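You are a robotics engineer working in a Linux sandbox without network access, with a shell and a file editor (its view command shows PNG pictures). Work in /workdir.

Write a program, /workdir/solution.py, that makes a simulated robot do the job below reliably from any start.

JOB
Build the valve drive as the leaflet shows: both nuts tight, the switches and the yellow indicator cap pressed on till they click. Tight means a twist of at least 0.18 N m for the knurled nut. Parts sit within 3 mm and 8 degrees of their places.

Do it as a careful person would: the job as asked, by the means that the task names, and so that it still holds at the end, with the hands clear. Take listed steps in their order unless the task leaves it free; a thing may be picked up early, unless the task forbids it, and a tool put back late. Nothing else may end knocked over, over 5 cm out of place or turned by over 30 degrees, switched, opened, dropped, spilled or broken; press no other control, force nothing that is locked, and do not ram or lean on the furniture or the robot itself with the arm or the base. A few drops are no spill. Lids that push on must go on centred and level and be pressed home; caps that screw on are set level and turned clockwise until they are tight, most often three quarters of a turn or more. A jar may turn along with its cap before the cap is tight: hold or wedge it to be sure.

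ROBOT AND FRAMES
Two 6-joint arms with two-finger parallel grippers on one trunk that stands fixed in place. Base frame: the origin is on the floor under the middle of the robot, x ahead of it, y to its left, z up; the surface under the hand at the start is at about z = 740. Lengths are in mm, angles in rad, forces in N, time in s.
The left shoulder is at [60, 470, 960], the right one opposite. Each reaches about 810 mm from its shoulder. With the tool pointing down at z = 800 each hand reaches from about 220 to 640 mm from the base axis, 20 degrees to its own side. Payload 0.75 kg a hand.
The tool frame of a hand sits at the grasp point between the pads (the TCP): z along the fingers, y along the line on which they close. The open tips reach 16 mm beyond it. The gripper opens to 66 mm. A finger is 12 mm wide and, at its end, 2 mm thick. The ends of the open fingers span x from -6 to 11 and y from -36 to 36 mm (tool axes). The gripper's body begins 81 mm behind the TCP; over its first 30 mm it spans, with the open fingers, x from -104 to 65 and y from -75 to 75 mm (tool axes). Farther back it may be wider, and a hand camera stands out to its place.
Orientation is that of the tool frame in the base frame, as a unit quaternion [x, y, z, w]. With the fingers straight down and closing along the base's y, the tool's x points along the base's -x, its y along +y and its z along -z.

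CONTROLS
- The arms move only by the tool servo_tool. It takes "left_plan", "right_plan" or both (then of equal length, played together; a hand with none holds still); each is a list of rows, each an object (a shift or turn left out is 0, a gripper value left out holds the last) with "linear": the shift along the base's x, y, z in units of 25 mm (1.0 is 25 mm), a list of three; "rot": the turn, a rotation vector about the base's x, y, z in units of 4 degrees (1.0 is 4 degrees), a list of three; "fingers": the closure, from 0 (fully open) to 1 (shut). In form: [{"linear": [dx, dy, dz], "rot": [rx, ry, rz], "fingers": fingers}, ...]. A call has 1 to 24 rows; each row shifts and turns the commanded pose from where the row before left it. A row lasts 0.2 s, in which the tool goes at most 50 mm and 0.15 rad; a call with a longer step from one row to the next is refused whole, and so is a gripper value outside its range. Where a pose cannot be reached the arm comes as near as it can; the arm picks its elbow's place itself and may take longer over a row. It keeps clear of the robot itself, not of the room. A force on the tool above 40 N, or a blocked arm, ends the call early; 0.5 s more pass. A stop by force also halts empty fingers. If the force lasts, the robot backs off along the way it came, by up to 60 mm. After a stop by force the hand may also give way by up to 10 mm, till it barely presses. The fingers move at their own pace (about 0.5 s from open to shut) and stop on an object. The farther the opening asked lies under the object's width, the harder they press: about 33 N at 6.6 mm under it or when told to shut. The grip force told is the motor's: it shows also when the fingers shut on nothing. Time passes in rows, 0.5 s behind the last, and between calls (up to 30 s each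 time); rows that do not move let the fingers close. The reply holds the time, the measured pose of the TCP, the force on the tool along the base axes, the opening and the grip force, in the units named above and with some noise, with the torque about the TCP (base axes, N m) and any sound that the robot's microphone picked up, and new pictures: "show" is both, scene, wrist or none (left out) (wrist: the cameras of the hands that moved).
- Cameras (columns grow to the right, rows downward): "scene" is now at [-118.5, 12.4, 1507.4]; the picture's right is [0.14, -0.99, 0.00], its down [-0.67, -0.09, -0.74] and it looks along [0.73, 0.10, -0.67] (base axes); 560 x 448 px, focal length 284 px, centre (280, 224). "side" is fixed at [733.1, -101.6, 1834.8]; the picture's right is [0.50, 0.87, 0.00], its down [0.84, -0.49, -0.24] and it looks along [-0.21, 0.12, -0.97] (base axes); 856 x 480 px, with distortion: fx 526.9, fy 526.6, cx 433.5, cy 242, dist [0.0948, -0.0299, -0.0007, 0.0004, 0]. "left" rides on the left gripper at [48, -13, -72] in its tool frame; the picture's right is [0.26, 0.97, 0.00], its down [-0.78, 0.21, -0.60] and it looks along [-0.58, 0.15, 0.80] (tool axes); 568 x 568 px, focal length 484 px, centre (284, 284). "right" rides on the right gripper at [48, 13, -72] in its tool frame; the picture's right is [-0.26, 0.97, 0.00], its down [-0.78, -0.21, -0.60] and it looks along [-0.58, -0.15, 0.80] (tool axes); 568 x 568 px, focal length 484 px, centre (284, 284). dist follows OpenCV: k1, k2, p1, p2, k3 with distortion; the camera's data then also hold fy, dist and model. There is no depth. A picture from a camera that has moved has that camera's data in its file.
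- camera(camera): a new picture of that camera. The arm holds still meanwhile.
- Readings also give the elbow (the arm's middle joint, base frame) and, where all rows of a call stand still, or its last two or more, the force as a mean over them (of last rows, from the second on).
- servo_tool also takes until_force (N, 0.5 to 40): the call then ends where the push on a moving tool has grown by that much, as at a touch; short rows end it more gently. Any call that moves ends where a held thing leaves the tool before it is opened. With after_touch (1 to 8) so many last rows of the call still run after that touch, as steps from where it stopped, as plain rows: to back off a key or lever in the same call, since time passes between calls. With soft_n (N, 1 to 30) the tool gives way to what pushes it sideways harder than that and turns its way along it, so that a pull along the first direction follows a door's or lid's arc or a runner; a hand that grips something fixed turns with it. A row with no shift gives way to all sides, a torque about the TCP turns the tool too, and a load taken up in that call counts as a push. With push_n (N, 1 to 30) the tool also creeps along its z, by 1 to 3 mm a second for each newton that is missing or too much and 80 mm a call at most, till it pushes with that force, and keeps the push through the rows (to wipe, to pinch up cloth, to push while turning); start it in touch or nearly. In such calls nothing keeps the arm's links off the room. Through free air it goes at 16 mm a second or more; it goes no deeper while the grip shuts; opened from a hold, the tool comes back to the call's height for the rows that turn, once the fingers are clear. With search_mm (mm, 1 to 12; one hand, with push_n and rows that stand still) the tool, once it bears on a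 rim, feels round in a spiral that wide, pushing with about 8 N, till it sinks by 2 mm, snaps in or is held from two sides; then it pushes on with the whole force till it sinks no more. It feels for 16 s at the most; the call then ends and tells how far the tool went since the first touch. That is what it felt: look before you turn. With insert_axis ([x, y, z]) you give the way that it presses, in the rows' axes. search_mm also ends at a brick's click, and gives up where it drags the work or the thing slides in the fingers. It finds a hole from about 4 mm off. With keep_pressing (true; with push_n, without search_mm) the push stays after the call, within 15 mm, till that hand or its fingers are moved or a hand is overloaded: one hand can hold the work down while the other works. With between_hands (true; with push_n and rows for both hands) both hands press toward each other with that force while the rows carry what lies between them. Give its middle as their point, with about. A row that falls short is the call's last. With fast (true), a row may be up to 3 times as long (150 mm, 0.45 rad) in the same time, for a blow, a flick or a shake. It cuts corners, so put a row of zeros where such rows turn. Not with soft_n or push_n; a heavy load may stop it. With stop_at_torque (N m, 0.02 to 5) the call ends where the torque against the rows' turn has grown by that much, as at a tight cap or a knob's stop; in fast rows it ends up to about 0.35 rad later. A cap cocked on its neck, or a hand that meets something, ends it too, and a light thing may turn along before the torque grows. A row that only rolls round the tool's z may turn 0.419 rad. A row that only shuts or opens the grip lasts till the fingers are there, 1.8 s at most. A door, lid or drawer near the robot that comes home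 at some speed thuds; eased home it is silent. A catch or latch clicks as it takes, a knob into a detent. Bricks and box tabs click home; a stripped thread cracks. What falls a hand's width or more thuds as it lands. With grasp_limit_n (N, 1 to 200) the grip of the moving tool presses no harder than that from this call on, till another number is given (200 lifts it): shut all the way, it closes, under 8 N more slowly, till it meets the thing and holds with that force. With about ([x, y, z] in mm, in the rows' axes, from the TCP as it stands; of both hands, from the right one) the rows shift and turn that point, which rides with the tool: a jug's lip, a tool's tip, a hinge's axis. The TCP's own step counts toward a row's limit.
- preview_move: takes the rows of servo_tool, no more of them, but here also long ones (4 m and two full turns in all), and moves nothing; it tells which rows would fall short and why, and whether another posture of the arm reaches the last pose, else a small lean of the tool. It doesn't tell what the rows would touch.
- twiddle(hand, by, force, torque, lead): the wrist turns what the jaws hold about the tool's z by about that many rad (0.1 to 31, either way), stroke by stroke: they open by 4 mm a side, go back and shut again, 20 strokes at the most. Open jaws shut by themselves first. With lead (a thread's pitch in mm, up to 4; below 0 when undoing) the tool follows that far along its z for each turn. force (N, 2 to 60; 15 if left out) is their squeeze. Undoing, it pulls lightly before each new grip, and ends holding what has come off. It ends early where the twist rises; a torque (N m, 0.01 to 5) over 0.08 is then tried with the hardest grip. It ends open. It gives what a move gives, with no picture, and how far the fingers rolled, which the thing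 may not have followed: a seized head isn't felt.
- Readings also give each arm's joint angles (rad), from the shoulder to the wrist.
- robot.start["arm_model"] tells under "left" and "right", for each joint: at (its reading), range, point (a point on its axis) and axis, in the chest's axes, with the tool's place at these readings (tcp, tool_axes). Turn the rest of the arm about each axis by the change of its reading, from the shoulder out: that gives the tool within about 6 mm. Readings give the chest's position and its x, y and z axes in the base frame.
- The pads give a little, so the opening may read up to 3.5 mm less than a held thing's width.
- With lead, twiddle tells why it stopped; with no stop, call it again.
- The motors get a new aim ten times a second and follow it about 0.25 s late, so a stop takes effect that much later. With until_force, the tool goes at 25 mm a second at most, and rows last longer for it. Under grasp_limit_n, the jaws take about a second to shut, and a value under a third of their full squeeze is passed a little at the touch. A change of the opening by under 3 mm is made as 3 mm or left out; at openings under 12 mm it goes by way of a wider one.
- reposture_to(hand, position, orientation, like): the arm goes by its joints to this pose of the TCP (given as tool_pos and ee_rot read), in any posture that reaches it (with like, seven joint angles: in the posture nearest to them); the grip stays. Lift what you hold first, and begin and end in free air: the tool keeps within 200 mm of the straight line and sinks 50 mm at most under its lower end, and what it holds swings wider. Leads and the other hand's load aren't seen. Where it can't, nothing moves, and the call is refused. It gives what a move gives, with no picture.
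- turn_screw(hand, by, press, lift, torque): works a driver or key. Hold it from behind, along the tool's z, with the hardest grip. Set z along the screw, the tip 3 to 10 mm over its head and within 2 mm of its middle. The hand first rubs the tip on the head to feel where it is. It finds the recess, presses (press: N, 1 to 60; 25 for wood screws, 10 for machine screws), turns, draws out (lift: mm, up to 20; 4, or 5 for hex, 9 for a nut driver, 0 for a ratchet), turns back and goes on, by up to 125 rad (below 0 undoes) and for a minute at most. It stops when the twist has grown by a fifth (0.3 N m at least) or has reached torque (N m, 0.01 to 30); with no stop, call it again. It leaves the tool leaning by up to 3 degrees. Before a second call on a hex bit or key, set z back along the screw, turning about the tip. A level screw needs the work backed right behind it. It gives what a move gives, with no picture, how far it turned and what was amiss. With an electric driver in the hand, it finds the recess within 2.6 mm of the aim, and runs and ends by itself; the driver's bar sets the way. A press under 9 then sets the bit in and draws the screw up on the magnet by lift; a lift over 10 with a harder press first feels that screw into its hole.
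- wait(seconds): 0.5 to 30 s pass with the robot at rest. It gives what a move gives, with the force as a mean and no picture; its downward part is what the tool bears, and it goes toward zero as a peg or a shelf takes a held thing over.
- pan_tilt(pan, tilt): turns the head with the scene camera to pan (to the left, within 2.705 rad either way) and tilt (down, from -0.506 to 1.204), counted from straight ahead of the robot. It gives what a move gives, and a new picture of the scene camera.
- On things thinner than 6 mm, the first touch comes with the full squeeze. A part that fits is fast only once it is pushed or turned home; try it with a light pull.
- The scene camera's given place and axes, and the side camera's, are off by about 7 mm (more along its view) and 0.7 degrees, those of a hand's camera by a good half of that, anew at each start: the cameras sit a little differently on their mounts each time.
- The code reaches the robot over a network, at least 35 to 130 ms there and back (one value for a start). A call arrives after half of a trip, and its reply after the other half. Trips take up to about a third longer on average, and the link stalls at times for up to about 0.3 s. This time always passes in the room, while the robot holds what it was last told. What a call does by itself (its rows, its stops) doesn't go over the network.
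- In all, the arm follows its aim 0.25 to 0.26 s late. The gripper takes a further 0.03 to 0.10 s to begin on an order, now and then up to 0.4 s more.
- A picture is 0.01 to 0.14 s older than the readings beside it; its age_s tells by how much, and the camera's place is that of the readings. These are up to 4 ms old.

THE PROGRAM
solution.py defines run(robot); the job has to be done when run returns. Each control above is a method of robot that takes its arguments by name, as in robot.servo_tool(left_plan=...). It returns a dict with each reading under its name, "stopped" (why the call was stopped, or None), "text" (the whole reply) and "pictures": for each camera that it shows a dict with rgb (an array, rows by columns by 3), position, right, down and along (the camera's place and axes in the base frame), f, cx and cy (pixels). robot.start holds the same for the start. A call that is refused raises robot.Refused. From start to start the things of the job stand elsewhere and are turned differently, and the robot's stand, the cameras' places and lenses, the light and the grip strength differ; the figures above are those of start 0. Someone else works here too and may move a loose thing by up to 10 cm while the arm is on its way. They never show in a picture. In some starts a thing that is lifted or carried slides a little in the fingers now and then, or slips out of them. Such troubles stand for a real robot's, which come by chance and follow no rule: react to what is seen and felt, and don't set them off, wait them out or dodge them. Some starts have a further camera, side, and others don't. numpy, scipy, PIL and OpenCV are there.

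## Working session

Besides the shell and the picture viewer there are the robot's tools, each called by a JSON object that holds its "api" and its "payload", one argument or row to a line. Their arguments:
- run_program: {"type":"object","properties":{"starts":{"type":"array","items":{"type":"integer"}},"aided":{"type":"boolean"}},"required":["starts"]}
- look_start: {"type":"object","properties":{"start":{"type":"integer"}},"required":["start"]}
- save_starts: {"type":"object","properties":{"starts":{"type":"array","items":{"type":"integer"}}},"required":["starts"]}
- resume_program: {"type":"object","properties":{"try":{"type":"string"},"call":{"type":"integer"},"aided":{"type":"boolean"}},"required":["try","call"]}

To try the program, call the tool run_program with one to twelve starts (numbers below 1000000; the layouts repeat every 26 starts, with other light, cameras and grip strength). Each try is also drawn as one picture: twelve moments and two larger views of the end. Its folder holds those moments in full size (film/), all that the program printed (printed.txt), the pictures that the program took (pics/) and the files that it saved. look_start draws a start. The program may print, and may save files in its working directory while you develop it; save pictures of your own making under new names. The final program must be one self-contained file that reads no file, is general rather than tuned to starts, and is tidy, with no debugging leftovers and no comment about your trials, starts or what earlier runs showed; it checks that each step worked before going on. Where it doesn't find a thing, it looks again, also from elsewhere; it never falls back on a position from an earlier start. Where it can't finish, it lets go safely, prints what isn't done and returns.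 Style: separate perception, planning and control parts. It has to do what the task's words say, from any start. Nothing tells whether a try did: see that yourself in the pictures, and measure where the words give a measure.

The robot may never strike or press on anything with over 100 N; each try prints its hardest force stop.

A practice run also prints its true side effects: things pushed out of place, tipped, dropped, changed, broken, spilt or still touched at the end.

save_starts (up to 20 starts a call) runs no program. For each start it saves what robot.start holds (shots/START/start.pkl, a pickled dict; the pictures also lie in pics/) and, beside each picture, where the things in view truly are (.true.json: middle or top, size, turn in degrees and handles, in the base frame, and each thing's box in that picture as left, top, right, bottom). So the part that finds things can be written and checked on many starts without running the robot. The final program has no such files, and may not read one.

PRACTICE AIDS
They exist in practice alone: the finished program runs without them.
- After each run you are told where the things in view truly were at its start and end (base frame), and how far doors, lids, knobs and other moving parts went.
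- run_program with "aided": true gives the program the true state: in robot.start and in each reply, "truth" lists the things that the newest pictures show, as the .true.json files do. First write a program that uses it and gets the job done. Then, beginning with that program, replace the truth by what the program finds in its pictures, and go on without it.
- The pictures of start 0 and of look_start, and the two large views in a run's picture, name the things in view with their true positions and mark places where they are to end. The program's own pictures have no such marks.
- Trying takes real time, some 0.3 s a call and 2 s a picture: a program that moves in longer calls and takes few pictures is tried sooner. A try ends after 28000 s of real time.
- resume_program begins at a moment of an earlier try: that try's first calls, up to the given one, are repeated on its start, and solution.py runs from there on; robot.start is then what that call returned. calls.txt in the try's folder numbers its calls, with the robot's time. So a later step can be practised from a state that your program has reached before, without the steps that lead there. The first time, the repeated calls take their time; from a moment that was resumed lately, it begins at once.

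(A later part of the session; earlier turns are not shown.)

```bash
cd /workdir; cat src/s60_handling.py
```

```text
from s55_eyes import *  # LINK

# =====================================================================================
# Control: picking parts up, setting them down and guiding them onto their seats
# =====================================================================================

HOVER = 5.0              # between a held part and the top of its guide


class Handler:
    def __init__(self, eyes):
        self.eyes, self.planner = eyes, eyes.planner
        self.room, self.calibration = eyes.room, eyes.calibration
        self.picked_at = None
        self.balks = 0                   # how often in a row a part has not come down where it was to stand

    def pick(self, part, transfer):
        """Look at the part from behind the grasp, grip it and lift it."""
        arm, width = self.eyes.use(transfer.hand), transfer.width
        opening = min(width + 2 * PICK_GAP, FULL_OPENING)
        for _ in range(3):
            planned = part.pose @ transfer.grasp
            arm.travel(*self.planner.lookout(arm.hand, planned, opening))
            if not self.eyes.inspect(self.eyes.snap(arm), part):
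                self.fail(arm, planned, "the %s is not where it was" % part.kind.name)
            tool = part.pose @ transfer.grasp
            log("look", gap(tool, planned) * [1, 1, 1, 57, 57, 57], part.quality)  # LINK
            if not self.planner.can_grip(arm.hand, tool, width, PICK_GAP, part):
                raise Setback("the %s cannot be gripped as planned" % part.kind.name)
            if norm(gap(tool, planned)[:3]) < 9:
                break
        arm.move(backed_off(tool, 30), opening=opening)
        if not (arm.move(tool, 12) and arm.settle(tool, side=1.3, height=1.0, turn=1.5 * DEG)):
            off = apply(arm.tool, TIP) - apply(tool, TIP)
            if arm.stopped or off[2] > 2.3 or norm(off[:2]) > 2.8 + part.kind.radius / 50:
                log("at grasp", gap(arm.tool, tool) * [1, 1, 1, 57, 57, 57], arm.force)  # LINK
                arm.move(backed_off(tool))
                self.fail(arm, tool, "the fingers did not get round the %s" % part.kind.name)
        in_hand = inv(arm.tool) @ part.pose
        arm.grip(0)
        log("closed", arm.opening, width, gap(arm.tool, tool) * [1, 1, 1, 57, 57, 57])  # LINK
        if not width - 4 < arm.opening < width + 2:
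            arm.grip(opening)
            arm.move(backed_off(tool))
            self.fail(arm, tool, "the fingers did not close on the %s" % part.kind.name)
        arm.held, arm.width, part.fast, self.picked_at = part, width, False, arm.tool
        arm.in_hand = arm.gripped = centred(in_hand, inv(transfer.grasp))
        arm.move(shifted(arm.tool, self.lift_for(part) * Z), 12)
        self.eyes.check_hold(arm, self.eyes.snap(arm))
        return arm

    def fail(self, arm, tool, reason):
        self.planner.shunned.append((arm.hand, tool))
        raise Setback(reason)

    def top(self):
        """Height of the assembly as it stands."""
        return float(self.room.assembly.corners()[:, 2].max())

    def lift_for(self, part):
        """How far a part has to go straight up to be free."""
        foot = apply(part.pose, part.corners)[:, 2].min() - BENCH_Z
        return max(self.top() + HOVER - foot, 12) if self.room.is_on_casting(part) else 28.0

    def release(self, arm, finger_gap):
        """Open the fingers and go back to where the part can be seen."""
        part, opening = arm.held, min(arm.width + 2 * finger_gap, FULL_OPENING)
        part.pose, arm.held = arm.tool @ arm.in_hand, None
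        arm.grip(opening)
        T, wide = self.planner.lookout(arm.hand, arm.tool, opening)
        arm.move(T, 14)
        if wide > opening:
            arm.grip(wide)

    def placement(self, arm, goals, finger_gap):
        return self.planner.placement(arm.hand, arm.held, arm.in_hand, arm.width, goals, finger_gap)

    def set_down(self, arm, goals):
        """Stand the held part in one of these poses, or else back where it came from."""
        part = arm.held
        for _ in range(3):
            goal, gripped = self.placement(arm, goals, PICK_GAP), arm.gripped
            if goal is None:
                goal = self.placement(arm, self.planner.resting_poses(part), PICK_GAP)
            tool = self.picked_at if goal is None else goal @ inv(arm.in_hand)
            arm.travel(shifted(tool, 22 * Z))
            self.eyes.check_hold(arm, self.eyes.snap(arm))
            if arm.gripped is gripped:
                break
        tool = tool if goal is None else goal @ inv(arm.in_hand)
        arm.move(shifted(tool, 5 * Z), 10)
        for depth in (1.5, 4.0, 6.5):
            arm.move(shifted(tool, -depth * Z), 4, free=False)
            log("down", depth, gap(arm.tool, tool) * [1, 1, 1, 57, 57, 57])  # LINK
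            if arm.stopped or arm.tool[2, 3] > tool[2, 3] - depth + 1.5:
                break
        self.balks = self.balks + 1 if arm.tool[2, 3] > tool[2, 3] + 7 else 0
        if 0 < self.balks < 3:
            self.fail(arm, tool, "the %s did not come down to the bench" % part.kind.name)
        self.release(arm, PICK_GAP)
        part.pose = toppled(part.kind, part.pose if goal is None else goal)
        self.eyes.inspect(self.eyes.snap(arm), part)

    def drag(self, part):
        """Slide a part that no hand can take a little nearer, with the fingertips behind it."""
        if not self.eyes.examine(part):
            raise Setback("the %s is not where it was" % part.kind.name)
        plan = self.planner.hooking(part)
        if plan is None:
            self.room.lose(part)
            raise Setback("no hand can bring the %s to its seat" % part.kind.name)
        hand, tool, opening, pull = plan
        arm = self.eyes.use(hand)
        arm.travel(shifted(tool, 30 * Z), opening)
        log("drag", hand, angle_between(tool[:3, 2], -Z) / DEG, pull)  # LINK
        if not (arm.move(tool, 10) and arm.settle(tool, side=3.0, height=1.5, turn=3 * DEG)):
            arm.move(shifted(tool, 30 * Z))
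            self.fail(arm, tool, "the fingers did not get behind the %s" % part.kind.name)
        arm.move(shifted(tool, pull), 6, free=False)
        slid = (arm.tool[:3, 3] - tool[:3, 3]) @ unit(pull) - HOOK_GAP
        part.pose = shifted(part.pose, max(slid, 0) * unit(pull))
        arm.move(shifted(arm.tool, -4 * unit(pull)), 6, free=False)
        arm.move(shifted(arm.tool, 30 * Z), 12)
        self.room.lose(part)             # it has turned and tilted on its way, so it has to be found anew

    def over(self, arm, rest, height):
        """The tool's pose with the held part at this height over its place (casting's frame)."""
        return self.calibration.casting() @ shifted(rest, (height - rest[2, 3]) * Z) @ inv(arm.in_hand)

    def height(self, arm):
        return self.room.on_casting(arm.tool @ arm.in_hand)[2, 3]

    def look_down(self, arm):
        picture = self.eyes.snap(arm)
        self.eyes.check_hold(arm, picture)
        self.calibration.loosen(0.4)
        return self.eyes.learn_casting(picture)

    def bring_over(self, arm, step):
        """Carry the held part to high over its seat; the pose (casting's frame) in which it is to be put on."""
        for _ in range(4):
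            goal, gripped = self.placement(arm, [self.calibration.casting() @ step.rest], RELEASE_GAP), arm.gripped
            if goal is None:
                raise Setback("the %s cannot be put on as it is held" % step.kind.name)
            rest = self.room.on_casting(goal)
            arm.travel(self.over(arm, rest, max(self.top() + 12, step.entries[0] + 22)))
            self.look_down(arm)
            if arm.gripped is gripped:
                break
        return rest

    def lower(self, arm, rest, height, stride, free=False):
        arm.move(self.over(arm, rest, height), stride, free=free)
        log("lower", height - rest[2, 3], gap(self.room.on_casting(arm.tool @ arm.in_hand), rest) * [1, 1, 1, 57, 57, 57], arm.force, arm.stopped or "")  # LINK

    def thread(self, arm, step, rest, leeway):
        """Lower the held part onto its guides, helping it in where it catches; False if it stays caught."""
        floor, foot = rest[2, 3], arm.in_hand[:3, 3]
        stages = [(max(entry - 7, floor - 2), (entry - 1.5 + max(entry - 7, floor)) / 2, 4) for entry in step.entries]
        if step.entries[-1] > floor + 20:
            stages.append((step.entries[-1] - 15, step.entries[-1] - 11, 6))
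        for height, passed, stride in stages + [(floor - 2, floor + 2.5, 8)]:
            if self.height(arm) > height + 2.8:
                self.lower(arm, rest, height, stride)
            if self.height(arm) > passed + leeway:
                arm.push(-8 * Z, foot)
                log("helped", gap(self.room.on_casting(arm.tool @ arm.in_hand), rest) * [1, 1, 1, 57, 57, 57], arm.force)  # LINK
                if self.height(arm) > passed + leeway:
                    return False
        return True

    def put_on(self, arm, step):
        """Guide the held part onto its place, trying anew beside where it catches. It stays in the fingers."""
        rest, gripped, hover = self.bring_over(arm, step), arm.gripped, step.entries[0] + HOVER
        for attempt in range(8):
            aimed = shifted(rest, (0, 0, 1.0, 1.0, 1.0, 1.8, 1.8, 1.8)[attempt] * rot_z(2.2 * attempt) @ X)
            self.lower(arm, aimed, hover + 1, 10, True)
            in_view = self.look_down(arm)
            if arm.gripped is not gripped and norm(gap(self.over(arm, rest, hover), arm.tool)[3:]) > 5 * DEG:
                self.lower(arm, self.room.on_casting(arm.tool @ arm.in_hand), self.top() + 12, 12, True)
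                rest, gripped = self.bring_over(arm, step), arm.gripped
                continue
            arm.settle(self.over(arm, aimed, hover), arm.in_hand[:3, 3], side=1.0, height=2.5)
            log("aim", attempt, gap(self.room.on_casting(arm.tool @ arm.in_hand), rest) * [1, 1, 1, 57, 57, 57])  # LINK
            arm.clicked = False
            done = self.thread(arm, step, aimed, 0.2 * attempt)
            self.calibration.loosen(0.5)
            if done:
                return
            self.lower(arm, aimed, hover + 6, 10)
            arm.sync()
            if not in_view:
                self.lower(arm, rest, self.top() + 12, 12, True)
                self.eyes.relocate_casting(arm.hand)
                rest, gripped = self.bring_over(arm, step), arm.gripped
        self.lower(arm, rest, self.top() + 12, 12, True)
        self.fail(arm, self.over(arm, rest, rest[2, 3]), "the %s does not go onto its seat" % step.kind.name)

    def free_hands(self):
        """Set down what is held, and take the fingers up out of whatever they are near."""
        for arm in self.eyes.arms.values():
            if arm.held:
                arm.move(shifted(arm.tool, self.lift_for(arm.held) * Z), 12)
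                self.set_down(arm, self.planner.resting_poses(arm.held))
            elif self.room.clearance(apply(arm.tool, arm.skin(arm.opening))).min() < 8:
                if arm.opening < FULL_OPENING - 1 and self.room.clearance(apply(arm.tool, arm.skin(arm.opening))).min() < 1:
                    arm.grip(arm.opening + 2 * RELEASE_GAP)
                arm.move(backed_off(arm.tool), 14)
```

```bash
cd /workdir; cat src/s55_eyes.py
```

```text
from s50_arm import *  # LINK

# =====================================================================================
# Control: looking round
# =====================================================================================

SCAN_PATTERN = ((0, 0), (0, -120), (0, 120), (-95, 100), (-95, -100), (95, 0), (95, 130), (95, -130), (0, 240), (-170, 0))
PARKED = {hand: pose([300, -480 * SIDE[hand], 1010], tool_axes(0)) for hand in HANDS}


class Eyes:
    """Takes the hands' cameras to where they are needed and keeps the room up to date."""

    def __init__(self, robot, arms, planner):
        self.robot, self.arms, self.planner = robot, arms, planner
        self.room, self.calibration = planner.room, planner.room.calibration
        self.rng = np.random.default_rng(0)
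        self.greys = {hand: [] for hand in HANDS}

    def use(self, hand):
        """This hand's arm, with the other one out of its way."""
        for other in self.arms.values():
            if other.hand != hand:
                self.park(other)
        return self.arms[hand]

    def park(self, arm):
        if norm(arm.tool[:3, 3] - PARKED[arm.hand][:3, 3]) > 60:
            arm.travel(PARKED[arm.hand])

    def snap(self, arm):
        picture = arm.picture()
        greys = self.greys[arm.hand]
        if len(greys) < 5:
            greys.append(bench_grey(picture))
        picture.grey = np.median(greys, 0)
        return picture

    def around(self, picture, subject=None):
        """The picture with everything but the subject (by default the casting) known to be in front."""
        back = inv(picture.camera)
        others = [thing for thing in self.room.things()
                  if thing is not subject and (subject or thing.body is not self.room.assembly)]
        return picture.screened(picture.blockers + [(thing.body, back @ thing.pose, -0.4) for thing in others
                                                    if norm(thing.pose[:3, 3] - picture.camera[:3, 3]) < 450])

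    def view(self, hand, target, distance, **wishes):
        """A picture of a point, with the fingers open unless they hold a part; None if the hand cannot get one."""
        T = self.planner.viewpoint(hand, np.asarray(target, float), distance, **wishes)
        if T is None:
            return None
        arm = self.use(hand)
        arm.travel(T, None if arm.held else FULL_OPENING)
        return self.snap(arm)

    def learn_fingers(self, picture):
        arm = self.arms[picture.hand]
        expected = inv(self.calibration.mount(arm.hand))
        spread = carried(spread_of(3.5, 0.35 * DEG), expected[:3, 3])
        fit = locate(picture.screened([]), fingers_body(arm.opening), expected, spread, self.rng)
        if fit.agreement > 0.55:
            self.calibration.saw_fingers(arm.hand, fit)
        return fit.agreement > 0.55

    def learn_casting(self, picture, pushes=(0, 8)):
        """Fit the casting in a picture and correct the calibration by it. It may have been pushed this far."""
        view, before = self.around(picture), self.calibration.casting()
        for pushed in pushes:
            trial = copy.deepcopy(self.calibration)
            trial.loosen(pushed)
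            expected, covariance = trial.expect(picture.hand, picture.joints)
            fit = locate(view, self.room.assembly, expected, 1.5 * covariance, self.rng)
            needs = ((0.72, 70),) if pushed else ((0.55, 30), (0.72, 12))
            good = any(fit.agreement > agreement and fit.support > support for agreement, support in needs)
            log("casting", pushed, good, fit.agreement, fit.support, (picture.camera[:3, :3] @ gap(fit.pose, expected).reshape(2, 3).T).T.ravel() * [1, 1, 1, 57, 57, 57])  # LINK
            if good:
                self.calibration.loosen(pushed)
                self.calibration.saw_casting(picture.hand, picture.joints, fit)
                picture.camera = self.calibration.camera(picture.hand, picture.joints)
                self.room.carry_along(before)
            if good or fit.support < 25 * fit.agreement:
                break
        return good

    def relocate_casting(self, hand=None):
        """Look at the whole casting from above, since it may have been pushed."""
        centre = self.calibration.casting()[:3, 3] + 50 * Z
        hand = hand or min(HANDS, key=lambda hand: norm(self.arms[hand].tool[:3, 3] - centre))
        for distance, turn in ((250, 0), (300, 25), (300, -25)):
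            picture = self.view(hand, centre, distance, lean=5 * DEG, turn=turn * DEG, lowest=BENCH_Z + 160)
            if picture and self.learn_casting(picture, (4, 18)):
                return

    def overview(self, attempt):
        pan, tilt = ((0.0, 0.75), (0.15, 0.68), (-0.15, 0.82))[attempt]
        return Picture(self.robot.pan_tilt(pan=pan, tilt=tilt)["pictures"]["scene"])

    def find_casting(self, guess):
        for aside in (0, 110, -110):
            centre = guess + aside * Y
            for hand in sorted(HANDS, key=lambda hand: SIDE[hand] * centre[1]):
                picture = self.view(hand, centre, 330, lean=0.0, lowest=BENCH_Z + 150)
                fit = casting_in(picture, self.room.assembly, centre, self.rng) if picture else Fit(None)
                if fit.agreement > 0.65 and fit.support > 130:
                    self.calibration.set_casting(picture.camera @ fit.pose)
                    self.calibration.saw_casting(hand, picture.joints, fit)
                    self.room.casting_found = True
                    return hand
        raise Setback("the casting was not found")

    def calibrate(self, hand):
        """Look at the casting from several sides, which shows the zero errors of the joints."""
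        centre, seen = self.calibration.casting()[:3, 3] + 40 * Z, 0
        for lean, turn, distance in ((0, 0, 300), (40, 25, 220), (15, -30, 220), (25, 0, 260), (10, 35, 260)):
            if seen < 3:
                picture = self.view(hand, centre, distance, lean=lean * DEG, turn=SIDE[hand] * turn * DEG,
                                    lowest=BENCH_Z + 125)
                seen += bool(picture and self.learn_casting(picture))

    def learn_tray(self, picture, tray, shift):
        spread = picture.spread([shift, shift, 2.5], np.array([0.5, 0.5, shift / 3]) * DEG)
        fit = locate(self.around(picture, tray), tray.body, inv(picture.camera) @ tray.pose, spread, self.rng, 2)
        if fit.agreement > 0.6 and fit.support > 25:
            T = picture.camera @ fit.pose
            tray.pose, tray.quality = pose([*T[:2, 3], BENCH_Z], rot_z(heading(T[:3, 0]))), fit.agreement

    def survey(self):
        """Find the furniture of the job and calibrate both hands."""
        room = self.room
        for arm in self.arms.values():
            self.park(arm)
        for attempt in range(3):
            overview = self.overview(attempt)
            trays = trays_in_overview(overview)
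            if trays:
                break
        else:
            raise Setback("the trays were not found")
        room.trays = {side: Thing(tray_body(side), T) for side, T in trays.items()}
        for arm in self.arms.values():
            if not self.learn_fingers(arm.picture()):
                picture = self.view(arm.hand, trays[arm.hand][:3, 3], 330, lowest=BENCH_Z + 150)
                if not (picture and self.learn_fingers(picture)):
                    raise Setback("the %s camera does not show its fingers" % arm.hand)
        first = self.find_casting((trays["left"][:3, 3] + trays["right"][:3, 3]) / 2 - 20 * X)
        casting = self.calibration.casting()
        align_overview(overview, casting)
        nearest = min(T[0, 3] for T in trays.values()) - 120
        leaflet, edge = leaflet_in_overview(overview, casting), bench_edge_in_overview(overview, nearest)
        room.leaflet = Thing(leaflet_body(), pose(casting[:3, 3] + 175 * X) if leaflet is None else leaflet)
        room.edge = pose([nearest - 35, 0, BENCH_Z]) if edge is None else edge
        for hand in sorted(HANDS, key=lambda hand: hand != first):
            self.calibrate(hand)
            self.scan(hand, [kind for kind in KINDS if kind.side == hand], room.trays[hand].pose[:3, 3], 3, 6)

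    def wanting(self, kinds):
        return [kind for kind in kinds
                if self.room.missing(kind) > 0 or any(part.quality < SURE for part in self.room.of_kind(kind))]

    def scan(self, side, kinds, centre, fewest, most, turn=0.0, thorough=False):
        """Look at the bench round a point till the parts of these kinds are found."""
        tray, taken = self.room.trays[side], 0
        for dx, dy in SCAN_PATTERN:
            if taken >= most or (taken >= fewest and not self.wanting(kinds)):
                break
            target = np.r_[centre[:2], BENCH_Z] + [dx, -SIDE[side] * dy, 0]
            hand = min(HANDS, key=lambda hand: norm(target - SHOULDER[hand]) - 80 * (hand == side))
            picture = self.view(hand, target, 310, turn=turn)
            if picture:
                taken += 1
                self.learn_tray(picture, tray, 4 if tray.quality else 12)
                spot_parts(picture, self.room, kinds if taken <= fewest else self.wanting(kinds), self.rng, thorough)

    def find(self, kind):
        """Look for a part: where it was last, then round its tray, the casting and the other tray."""
        room, last_seen = self.room, self.room.lost.pop(kind, None)
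        casting, askance = self.calibration.casting()[:3, 3], 35 * DEG * SIDE[kind.side]
        places = [(kind.side, room.trays[kind.side].pose[:3, 3], 10, 0.0), (kind.side, casting, 5, 0.0),
                  *((side, tray.pose[:3, 3], 5, 0.0) for side, tray in room.trays.items() if side != kind.side),
                  (kind.side, casting, 10, askance), (kind.side, room.trays[kind.side].pose[:3, 3], 10, askance)]
        if last_seen is not None:
            side = min(HANDS, key=lambda side: norm(room.trays[side].pose[:3, 3] - last_seen))
            places[:0] = [(side, last_seen, 5, 0.0), (side, last_seen, 2, askance)]
        wanted = len(room.of_kind(kind)) + (room.missing(kind) > 0)
        for side, centre, most, turn in places:
            if len(room.of_kind(kind)) < wanted:
                self.scan(side, [kind], centre, 1, most, turn, True)
        return len(room.of_kind(kind)) >= wanted

    def examine(self, part):
        """Look at a loose part from above; False if it is not there."""
        for hand in sorted(HANDS, key=lambda hand: norm(part.middle - SHOULDER[hand])):
            picture = self.view(hand, part.middle, 190 + part.kind.radius)
            if picture:
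                return self.inspect(picture, part)
        return True

    def inspect(self, picture, part):
        """Fit a loose part and its neighbours in a close picture; False if it is not there."""
        room, middle = self.room, part.middle
        for tray in room.trays.values():
            if norm(tray.pose[:3, 3] - middle) < 220:
                self.learn_tray(picture, tray, 3)
        for other in sorted(room.parts, key=lambda other: other is not part):
            if other is part or norm(other.middle - middle) < 80 + other.kind.radius:
                view = self.around(picture, other)
                whole = view.shows(apply(inv(picture.camera) @ other.pose, other.corners + 2 * Z)).mean()
                fit = refit(view, room, other, self.rng) if other is part or whole > 0.6 else None
                confirmed = fit and norm(gap(picture.camera @ fit.pose, other.pose)[:3]) < 3
                if fit and fit.agreement > FOUND - 0.11 * confirmed:
                    other.pose = picture.camera @ fit.pose
                    other.quality = fit.agreement if other is part else max(fit.agreement, other.quality)
                elif other is part or (fit and whole > 0.9 and fit.agreement < 0.35):
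                    room.lose(other)
        spot_parts(picture, room, [kind for kind in KINDS if room.missing(kind) > 0 and kind is not part.kind], self.rng)
        if part not in room.parts or part.quality < SURE:
            part.quality += 0.05         # another reading of the picture has to be clearly better
            spot_parts(picture, room, [part.kind], self.rng, True)
        return part in room.parts

    def check_hold(self, arm, picture):
        """Measure how the held part sits between the fingers; False if it is not seen there."""
        kind, mount = arm.held.kind, self.calibration.mount(arm.hand)
        view, best = picture.screened(picture.blockers[:1]), Fit(None)
        for start, shift, swing in ((arm.gripped, 1.2, 1.5), (arm.in_hand, 4.0, 5.0), (arm.in_hand, 7.0, 20.0)):
            spread = spread_of([shift, 0.3 * shift, shift], np.array([0.7 * shift, swing, 0.8 * shift]) * DEG)
            spread = carried(spread, start[:3, 3] - TIP)
            spread[3:, 3:] += np.outer(start[:3, 2], start[:3, 2]) * (0 if kind.copies else kind.yaw_period / 2.5) ** 2
            fit = fit_part(view, kind, inv(mount) @ start, rotated(spread, mount[:3, :3].T), self.rng, 3)
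            best = fit if fit.agreement > best.agreement + 0.07 else best
            if best.agreement > 0.85 - 0.03 * shift:
                break
        log("in hand", best.agreement, None if best.pose is None else gap(mount @ best.pose, arm.gripped) * [1, 1, 1, 57, 57, 57], arm.opening)  # LINK
        if best.agreement > 0.36:
            arm.in_hand = mount @ best.pose
            arm.held.pose = arm.tool @ arm.in_hand
            if norm(gap(arm.in_hand, arm.gripped) * [1, 1, 1, 40, 40, 40]) > 3:
                arm.gripped = arm.in_hand
        return best.agreement > 0.36

    def seen_on_casting(self, picture, part, expected):
        """Fit the casting, and a part that was left on it at the expected pose (casting's frame)."""
        kind, best = part.kind, Fit(None)
        part.pose = self.calibration.casting() @ expected
        self.learn_casting(picture)
        part.pose = self.calibration.casting() @ expected
        view = self.around(picture, part)
        for shift, height, tilt, yaw in ((0.5, 0.7, 0.6, 4), (0.6, 7, 1, 10), (3, 8, 6, 10)):
            yaw = yaw * DEG if kind.copies else max(kind.yaw_period / 2.5, 0.01)
            spread = picture.spread([shift, shift, height], [tilt * DEG, tilt * DEG, yaw])
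            fit = fit_part(view, kind, inv(picture.camera) @ part.pose, spread, self.rng, 3)
            best = fit if fit.agreement > best.agreement + 0.06 else best
            if best.agreement > 0.8:
                break
        log("seen", best.agreement, None if best.pose is None else gap(self.room.on_casting(picture.camera @ best.pose), expected) * [1, 1, 1, 57, 57, 57])  # LINK
        if best.agreement > 0.5:
            part.pose = picture.camera @ best.pose
        return best.agreement > 0.5

    def check_on_casting(self, part, step):
        """Whether a part that was left on the casting is seen in its place; it is lost if it does not show at all."""
        expected = pose([*step.seat[:2, 3], self.room.on_casting(part.pose)[2, 3]])
        for arm in self.arms.values():
            if (norm(apply(arm.tool, TIP) - part.middle) < 90 and self.seen_on_casting(self.snap(arm), part, expected)
                    and step.holds(self.room.on_casting(part.pose))):
                return True
        self.relocate_casting()
        middle = apply(self.calibration.casting() @ expected, part.kind.centre)
        for hand, turn in itertools.product(sorted(HANDS, key=lambda hand: norm(middle - SHOULDER[hand])), (25, -25)):
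            picture = self.view(hand, middle, 190, lean=10 * DEG, turn=turn * DEG, lowest=BENCH_Z + 110)
            if picture and self.seen_on_casting(picture, part, expected):
                return step.holds(self.room.on_casting(part.pose))
        self.room.lose(part)
        return False
```

```bash
cd /workdir; cat src/s22_job.py | sed -n 60,135p; cat src/s35_calibration.py; cat src/s40_finding.py
```

```text
        self.reversible = reversible     # the same either way up
        corners = body.corners()
        self.height = float(corners[:, 2].max())
        self.radius = float(np.linalg.norm(corners[:, :2], axis=1).max())
        self.centre, self.lies = balance(body)


def all_round(width, *heights):
    return [([0], width, [(0, 0, z) for z in heights])]


def gear_kind(name, teeth, colour):
    return Kind(name, gear_body(teeth), "left", 0, all_round(11, 7.5), (5.8, teeth / 2 - 1, 3), colour,
                2 * np.pi / teeth)


def cam_kind(colour):
    azimuths = [a + turn for a in (-8, 0, 8, 57, 65, 75, 90, 105, 115, 123) for turn in (0, 180)]
    holds = [([a], 27.2 if abs(wrap(a, 180)) < 30 else 23, [(0, -2.1 * (abs(wrap(a, 180)) < 30), z) for z in (2.2, 4.8)])
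             for a in azimuths]
    return Kind(colour + " cam", cam_body(), "right", 1, holds, (9, 11.5, 6.3), colour, 2 * np.pi, reversible=True)


MOTOR = Kind("motor", motor_body(), "left", 0, all_round(28, 8.5, 12) + all_round(11, 21), (29, 6, 1.5), "gold", np.pi / 6,
             [("gold", drum(29, 6, 1.5, 19)), ("steel", drum(19, 12.5, 7)[:2])])
GEARS = gear_kind("white gear", 30, "white"), gear_kind("yellow gear", 36, "yellow"), gear_kind("red gear", 42, "red")
WHEEL = Kind("output wheel", wheel_body(), "left", 0, all_round(10, 35, 46, 58), (29.8, 23, 6), "black", np.pi / 24,
             [("black", drum(29.8, 23, 6, 24))])
SLEEVE = Kind("sleeve", sleeve_body(), "left", 0, all_round(18, 30, 42), (52, 9, 5), "beige", reversible=True)
TOP_PLATE = Kind("top plate", plate_body(), "right", 1,
                 [([0, 180], 52, [(x, 0, z) for z in (-2.5, 1.2) for x in (0, -12, 12, -26, 26)])], None, "teal",
                 marks=[("teal", [lattice(range(-83, -26, 4), (-19.5, -14.7), [PLATE])])])
NUT = Kind("nut", nut_body(), "right", 0, all_round(26, 3.5, 7), (14, 12.3, 4.6), "brass", reversible=True)
SWITCH = Kind("switch", switch_body(), "right", 2, [([0], 12, [(0, 0, 8)]), ([90], 28, [(0, 0, 8), (0, 0, 3)])],
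              (18.8, 3.5, 0), "dark",
              marks=[("faint orange", [lattice((-2, 0, 2), (-1, 1), [18.8])]
                      + [lattice((-2.5, -1, 1, 2.5), [y], [17.9]) for y in (-2.45, 2.45)]),
                     ("dark", [np.vstack([lattice((-10, -7, 7, 10), (-5.7, 5.7), (4, 7, 12)),
                                          lattice((-11, -8, 8, 11), (-3, 3), (0, 16.7))])])])
CAMS = cam_kind("green"), cam_kind("orange")
CAP = Kind("indicator cap", cap_body(), "right", 2, [(range(0, 180, 15), 26, [(0, 0, 3.5), (0, 0, 6.5)])],
           (15, 11.5, 0), "yellow", np.pi)


class Step:
    """One part of the leaflet: its seat on the casting, and the heights at which it meets a guide."""

    def __init__(self, kind, x, y, z, *entries, proud=0.0):
        self.kind, self.seat, self.entries = kind, pose([x, y, z]), entries
        self.rest = shifted(self.seat, proud * Z)      # where it lies till it is screwed or pressed home

    def holds(self, T):
        """Whether a part at this pose (casting's frame) is in its place, fastened or not."""
        yaw = wrap(heading(T[:3, 0]), 2 * np.pi / self.kind.copies) if self.kind.copies else 0.0
        return (norm(T[:2, 3] - self.seat[:2, 3]) < 2.5 and self.seat[2, 3] - 3 < T[2, 3] < self.rest[2, 3] + 2.5
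                and angle_between(T[:3, 2], Z) < 5 * DEG and abs(yaw) < 5.5 * DEG)


PLATE_Z = DECK + 52
PLATE_TOP = PLATE_Z + PLATE
SHAFT_TOP = 110.5
THREAD_PITCH, NUT_WIDTH = 1.25, 24.5
STEPS = ([Step(MOTOR, MOTOR_X, 0, DECK, RING_TOP)]
         + [Step(gear, x, 0, z, PIN_TOP + 1) for gear, x, z in zip(GEARS, PIN_X, SHOULDERS)]
         + [Step(WHEEL, BUSH_X, 0, SHAFT_TOP - 69, BUSH_TOP)]
         + [Step(SLEEVE, x, 0, DECK, POST_TOP) for x in POST_X]
         + [Step(TOP_PLATE, 0, 0, PLATE_Z, SHAFT_TOP, POST_TOP)]
         + [Step(NUT, x, 0, PLATE_TOP, POST_TOP, proud=7.2) for x in POST_X]
         + [Step(SWITCH, SWITCH_X, y, PLATE_TOP, PLATE_Z + 13, proud=1.7) for y in (-SWITCH_Y, SWITCH_Y)]
         + [Step(cam, BUSH_X, 0, PLATE_TOP + 9 * i, SHAFT_TOP) for i, cam in enumerate(CAMS)]
         + [Step(CAP, BUSH_X, 0, SHAFT_TOP - 8.2, SHAFT_TOP, proud=2.0)])
KINDS = list(dict.fromkeys(step.kind for step in STEPS))

# Parts that click home: the height of the face to press on, the fingers' opening, and the fingers' azimuths.
PRESSED = {SWITCH: (16.7, 14.0, [a + turn for a in (90, 78, 102, 66, 114) for turn in (0, 180)]),
           CAP: (15.0, 6.0, range(0, 360, 15))}
from s25_kinematics import *  # LINK
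from s30_tracking import *  # LINK

# =====================================================================================
# Perception: where the hands and their cameras truly are
# =====================================================================================


class Calibration:
    """Kalman filter over the joints' zero errors, the camera mounts and the casting's place."""

    JOINTS = {"left": slice(0, 6), "right": slice(12, 18)}
    MOUNT = {"left": slice(6, 12), "right": slice(18, 24)}
    CASTING = slice(24, 27)
    PLAY = np.array([0.7, 0.7, 0.8, 1.5, 1.5, 1.2]) * 1e-3      # what differs from look to look

    def __init__(self):
        self.state = np.zeros(27)
        one_hand = [0.012, 0.008, 0.012, 0.04, 0.025, 0.06] + [3.5] * 3 + [0.35 * DEG] * 3
        self.covariance = np.diag(np.array(one_hand * 2 + [0, 0, 0]) ** 2)
        self.last_joints = {}

    def offsets(self, hand):
        return self.state[self.JOINTS[hand]]

    def mount(self, hand):
        return nudged(nominal_mount(hand), self.state[self.MOUNT[hand]])

    def tool(self, hand, joints):
        return forward(hand, joints + self.offsets(hand))

    def camera(self, hand, joints):
        return self.tool(hand, joints) @ self.mount(hand)

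    def casting(self):
        x, y, yaw = self.state[self.CASTING]
        return pose([x, y, BENCH_Z], rot_z(yaw))

    def set_casting(self, T):
        self.state[self.CASTING] = T[0, 3], T[1, 3], heading(T[:3, 0])
        self.loosen(25)

    def loosen(self, shift):
        """The casting stands free, and may have been pushed about this far."""
        self.covariance[self.CASTING, self.CASTING] += np.diag(np.array([shift, shift, shift / 180]) ** 2)

    def _linearised(self, predict):
        here, state = predict(), self.state
        J = np.zeros((6, len(state)))
        for i in range(len(state)):
            self.state = state.copy()
            self.state[i] += 1e-5
            J[:, i] = gap(predict(), here) / 1e-5
        self.state = state
        return here, J

    def _noise(self, hand, J):
        by_joints = J[:, self.JOINTS[hand]] * self.PLAY
        return by_joints @ by_joints.T + spread_of(0.15, 0.03 * DEG)

    def _in_camera(self, hand, joints, thing):
        return lambda: inv(self.camera(hand, joints)) @ thing()

    def expect(self, hand, joints, thing=None):
        """Pose and covariance in the hand's camera of a pose in the room (by default the casting)."""
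        T, J = self._linearised(self._in_camera(hand, joints, self.casting if thing is None else lambda: thing))
        return T, J @ self.covariance @ J.T + self._noise(hand, J)

    def _update(self, hand, predict, fit):
        before = self.state.copy()
        blur = np.linalg.inv(fit.information + np.linalg.inv(spread_of(100, 1.0)))
        for _ in range(3):
            T, J = self._linearised(predict)
            S = J @ self.covariance @ J.T + self._noise(hand, J) + blur
            gain = self.covariance @ J.T @ np.linalg.inv(S)
            self.state = before + gain @ (gap(fit.pose, T) + J @ (self.state - before))
        self.covariance = self.covariance - gain @ S @ gain.T
        self.covariance = (self.covariance + self.covariance.T) / 2

    def drift(self, hand, joints):
        """The zero errors change a little with the posture."""
        moved = norm((joints - self.last_joints.get(hand, joints))[:5])
        self.last_joints[hand] = joints
        block = self.JOINTS[hand]
        self.covariance[block, block] += np.diag(self.PLAY ** 2) * (0.03 + min(moved, 0.6))

    def saw_fingers(self, hand, fit):
        self._update(hand, lambda: inv(self.mount(hand)), fit)

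    def saw_casting(self, hand, joints, fit):
        self._update(hand, self._in_camera(hand, joints, self.casting), fit)
from s38_room import *  # LINK

# =====================================================================================
# Perception: finding the furniture of the job
# =====================================================================================


def trays_in_overview(picture):
    """Rough poses of the two blue trays in the scene camera's picture, by side."""
    grid = np.stack(np.meshgrid(np.arange(picture.width), np.arange(picture.height)), -1)
    points = picture.on_level(grid, BENCH_Z + 7)
    ahead = (np.abs(points[..., 0] - 540) < 330) & (np.abs(points[..., 1]) < 750)
    blueness = np.median(picture.colour[ahead & (np.abs(points[..., 0] - 560) < 120)], 0) - picture.colour
    blue = (ahead & (blueness[..., 2] + 0.5 * blueness[..., 1] > 0.2)).astype(np.uint8)
    count, labels, stats, _ = cv2.connectedComponentsWithStats(cv2.morphologyEx(blue, cv2.MORPH_CLOSE, np.ones((3, 3))))
    trays = []
    for label in 1 + np.argsort(-stats[1:, cv2.CC_STAT_AREA])[:2]:
        centre, sides, angle = cv2.minAreaRect(points[labels == label][:, :2].astype(np.float32))
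        if min(sides) > 120:
            whole = np.abs(np.sort(sides) - [210, 238]).max() < 28
            trays.append(pose([*centre, BENCH_Z], rot_z(whole * wrap(angle * DEG, np.pi / 2))))
    return dict(zip(HANDS, sorted(trays, key=lambda T: -T[1, 3]))) if len(trays) == 2 else {}


def align_overview(picture, casting):
    """Shift the scene camera so that its picture puts the casting where the hands have found it."""
    for seen in sweep(picture, casting_body(), casting[:3, 3], (54, 54), 3, [heading(casting[:3, 0])], 2, 1):
        picture.camera = shifted(picture.camera, casting[:3, 3] - seen[:3, 3])


def leaflet_in_overview(picture, casting):
    body, fits = leaflet_body(), []
    spread = picture.spread([8, 8, 4], np.array([1, 2, 2]) * DEG)
    for T in sweep(picture, body, casting[:3, 3] + [210, 0, 0], (140, 230), 7, np.arange(-30, 31, 2.5) * DEG, 2):
        expected = inv(picture.camera) @ T
        fits.append(refine(picture, body, expected, expected, spread, (4, 3)))
    best = max(fits, key=lambda fit: fit.agreement, default=None)
    return picture.camera @ best.pose if best and best.agreement > 0.55 else None


def bench_edge_in_overview(picture, inside):
    """A frame on the bench's near edge, with x into the bench: the last step from dark to light before x = inside."""
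    xs, ys, options = np.arange(170, inside, 3.0), np.arange(-400, 401, 8.0), []
    for yaw in np.arange(-8, 8.1, 0.5) * DEG:
        grid = np.stack(np.broadcast_arrays(xs[:, None] - np.tan(yaw) * ys, ys, BENCH_Z), -1)
        light = picture.sample(picture.colour, picture.project(apply(inv(picture.camera), grid)))[..., 0]
        steps = np.median(light[3:] - light[:-3], 1)
        last = np.flatnonzero(steps >= min(0.6 * steps.max(), steps.max()))[-1]
        options.append((-steps.max() if steps.max() > 0.15 else np.inf, pose([xs[last + 1], 0, BENCH_Z], rot_z(yaw))))
    return cheapest(options)


def casting_in(picture, body, centre, rng):
    """The best fit of the casting within 130 mm of a point."""
    spread, fits = picture.spread([7, 7, 9], 2.5 * DEG), []
    for T in sweep(picture, body, centre, (130, 130), 6.5, np.arange(0, 180, 4) * DEG, 6):
        for turn in (0, np.pi):
            fits.append(locate(picture, body, inv(picture.camera) @ T @ pose(R=rot_z(turn)), spread, rng, 2))
    return max(fits, key=lambda fit: fit.agreement * min(fit.support, 250), default=Fit(None))
```

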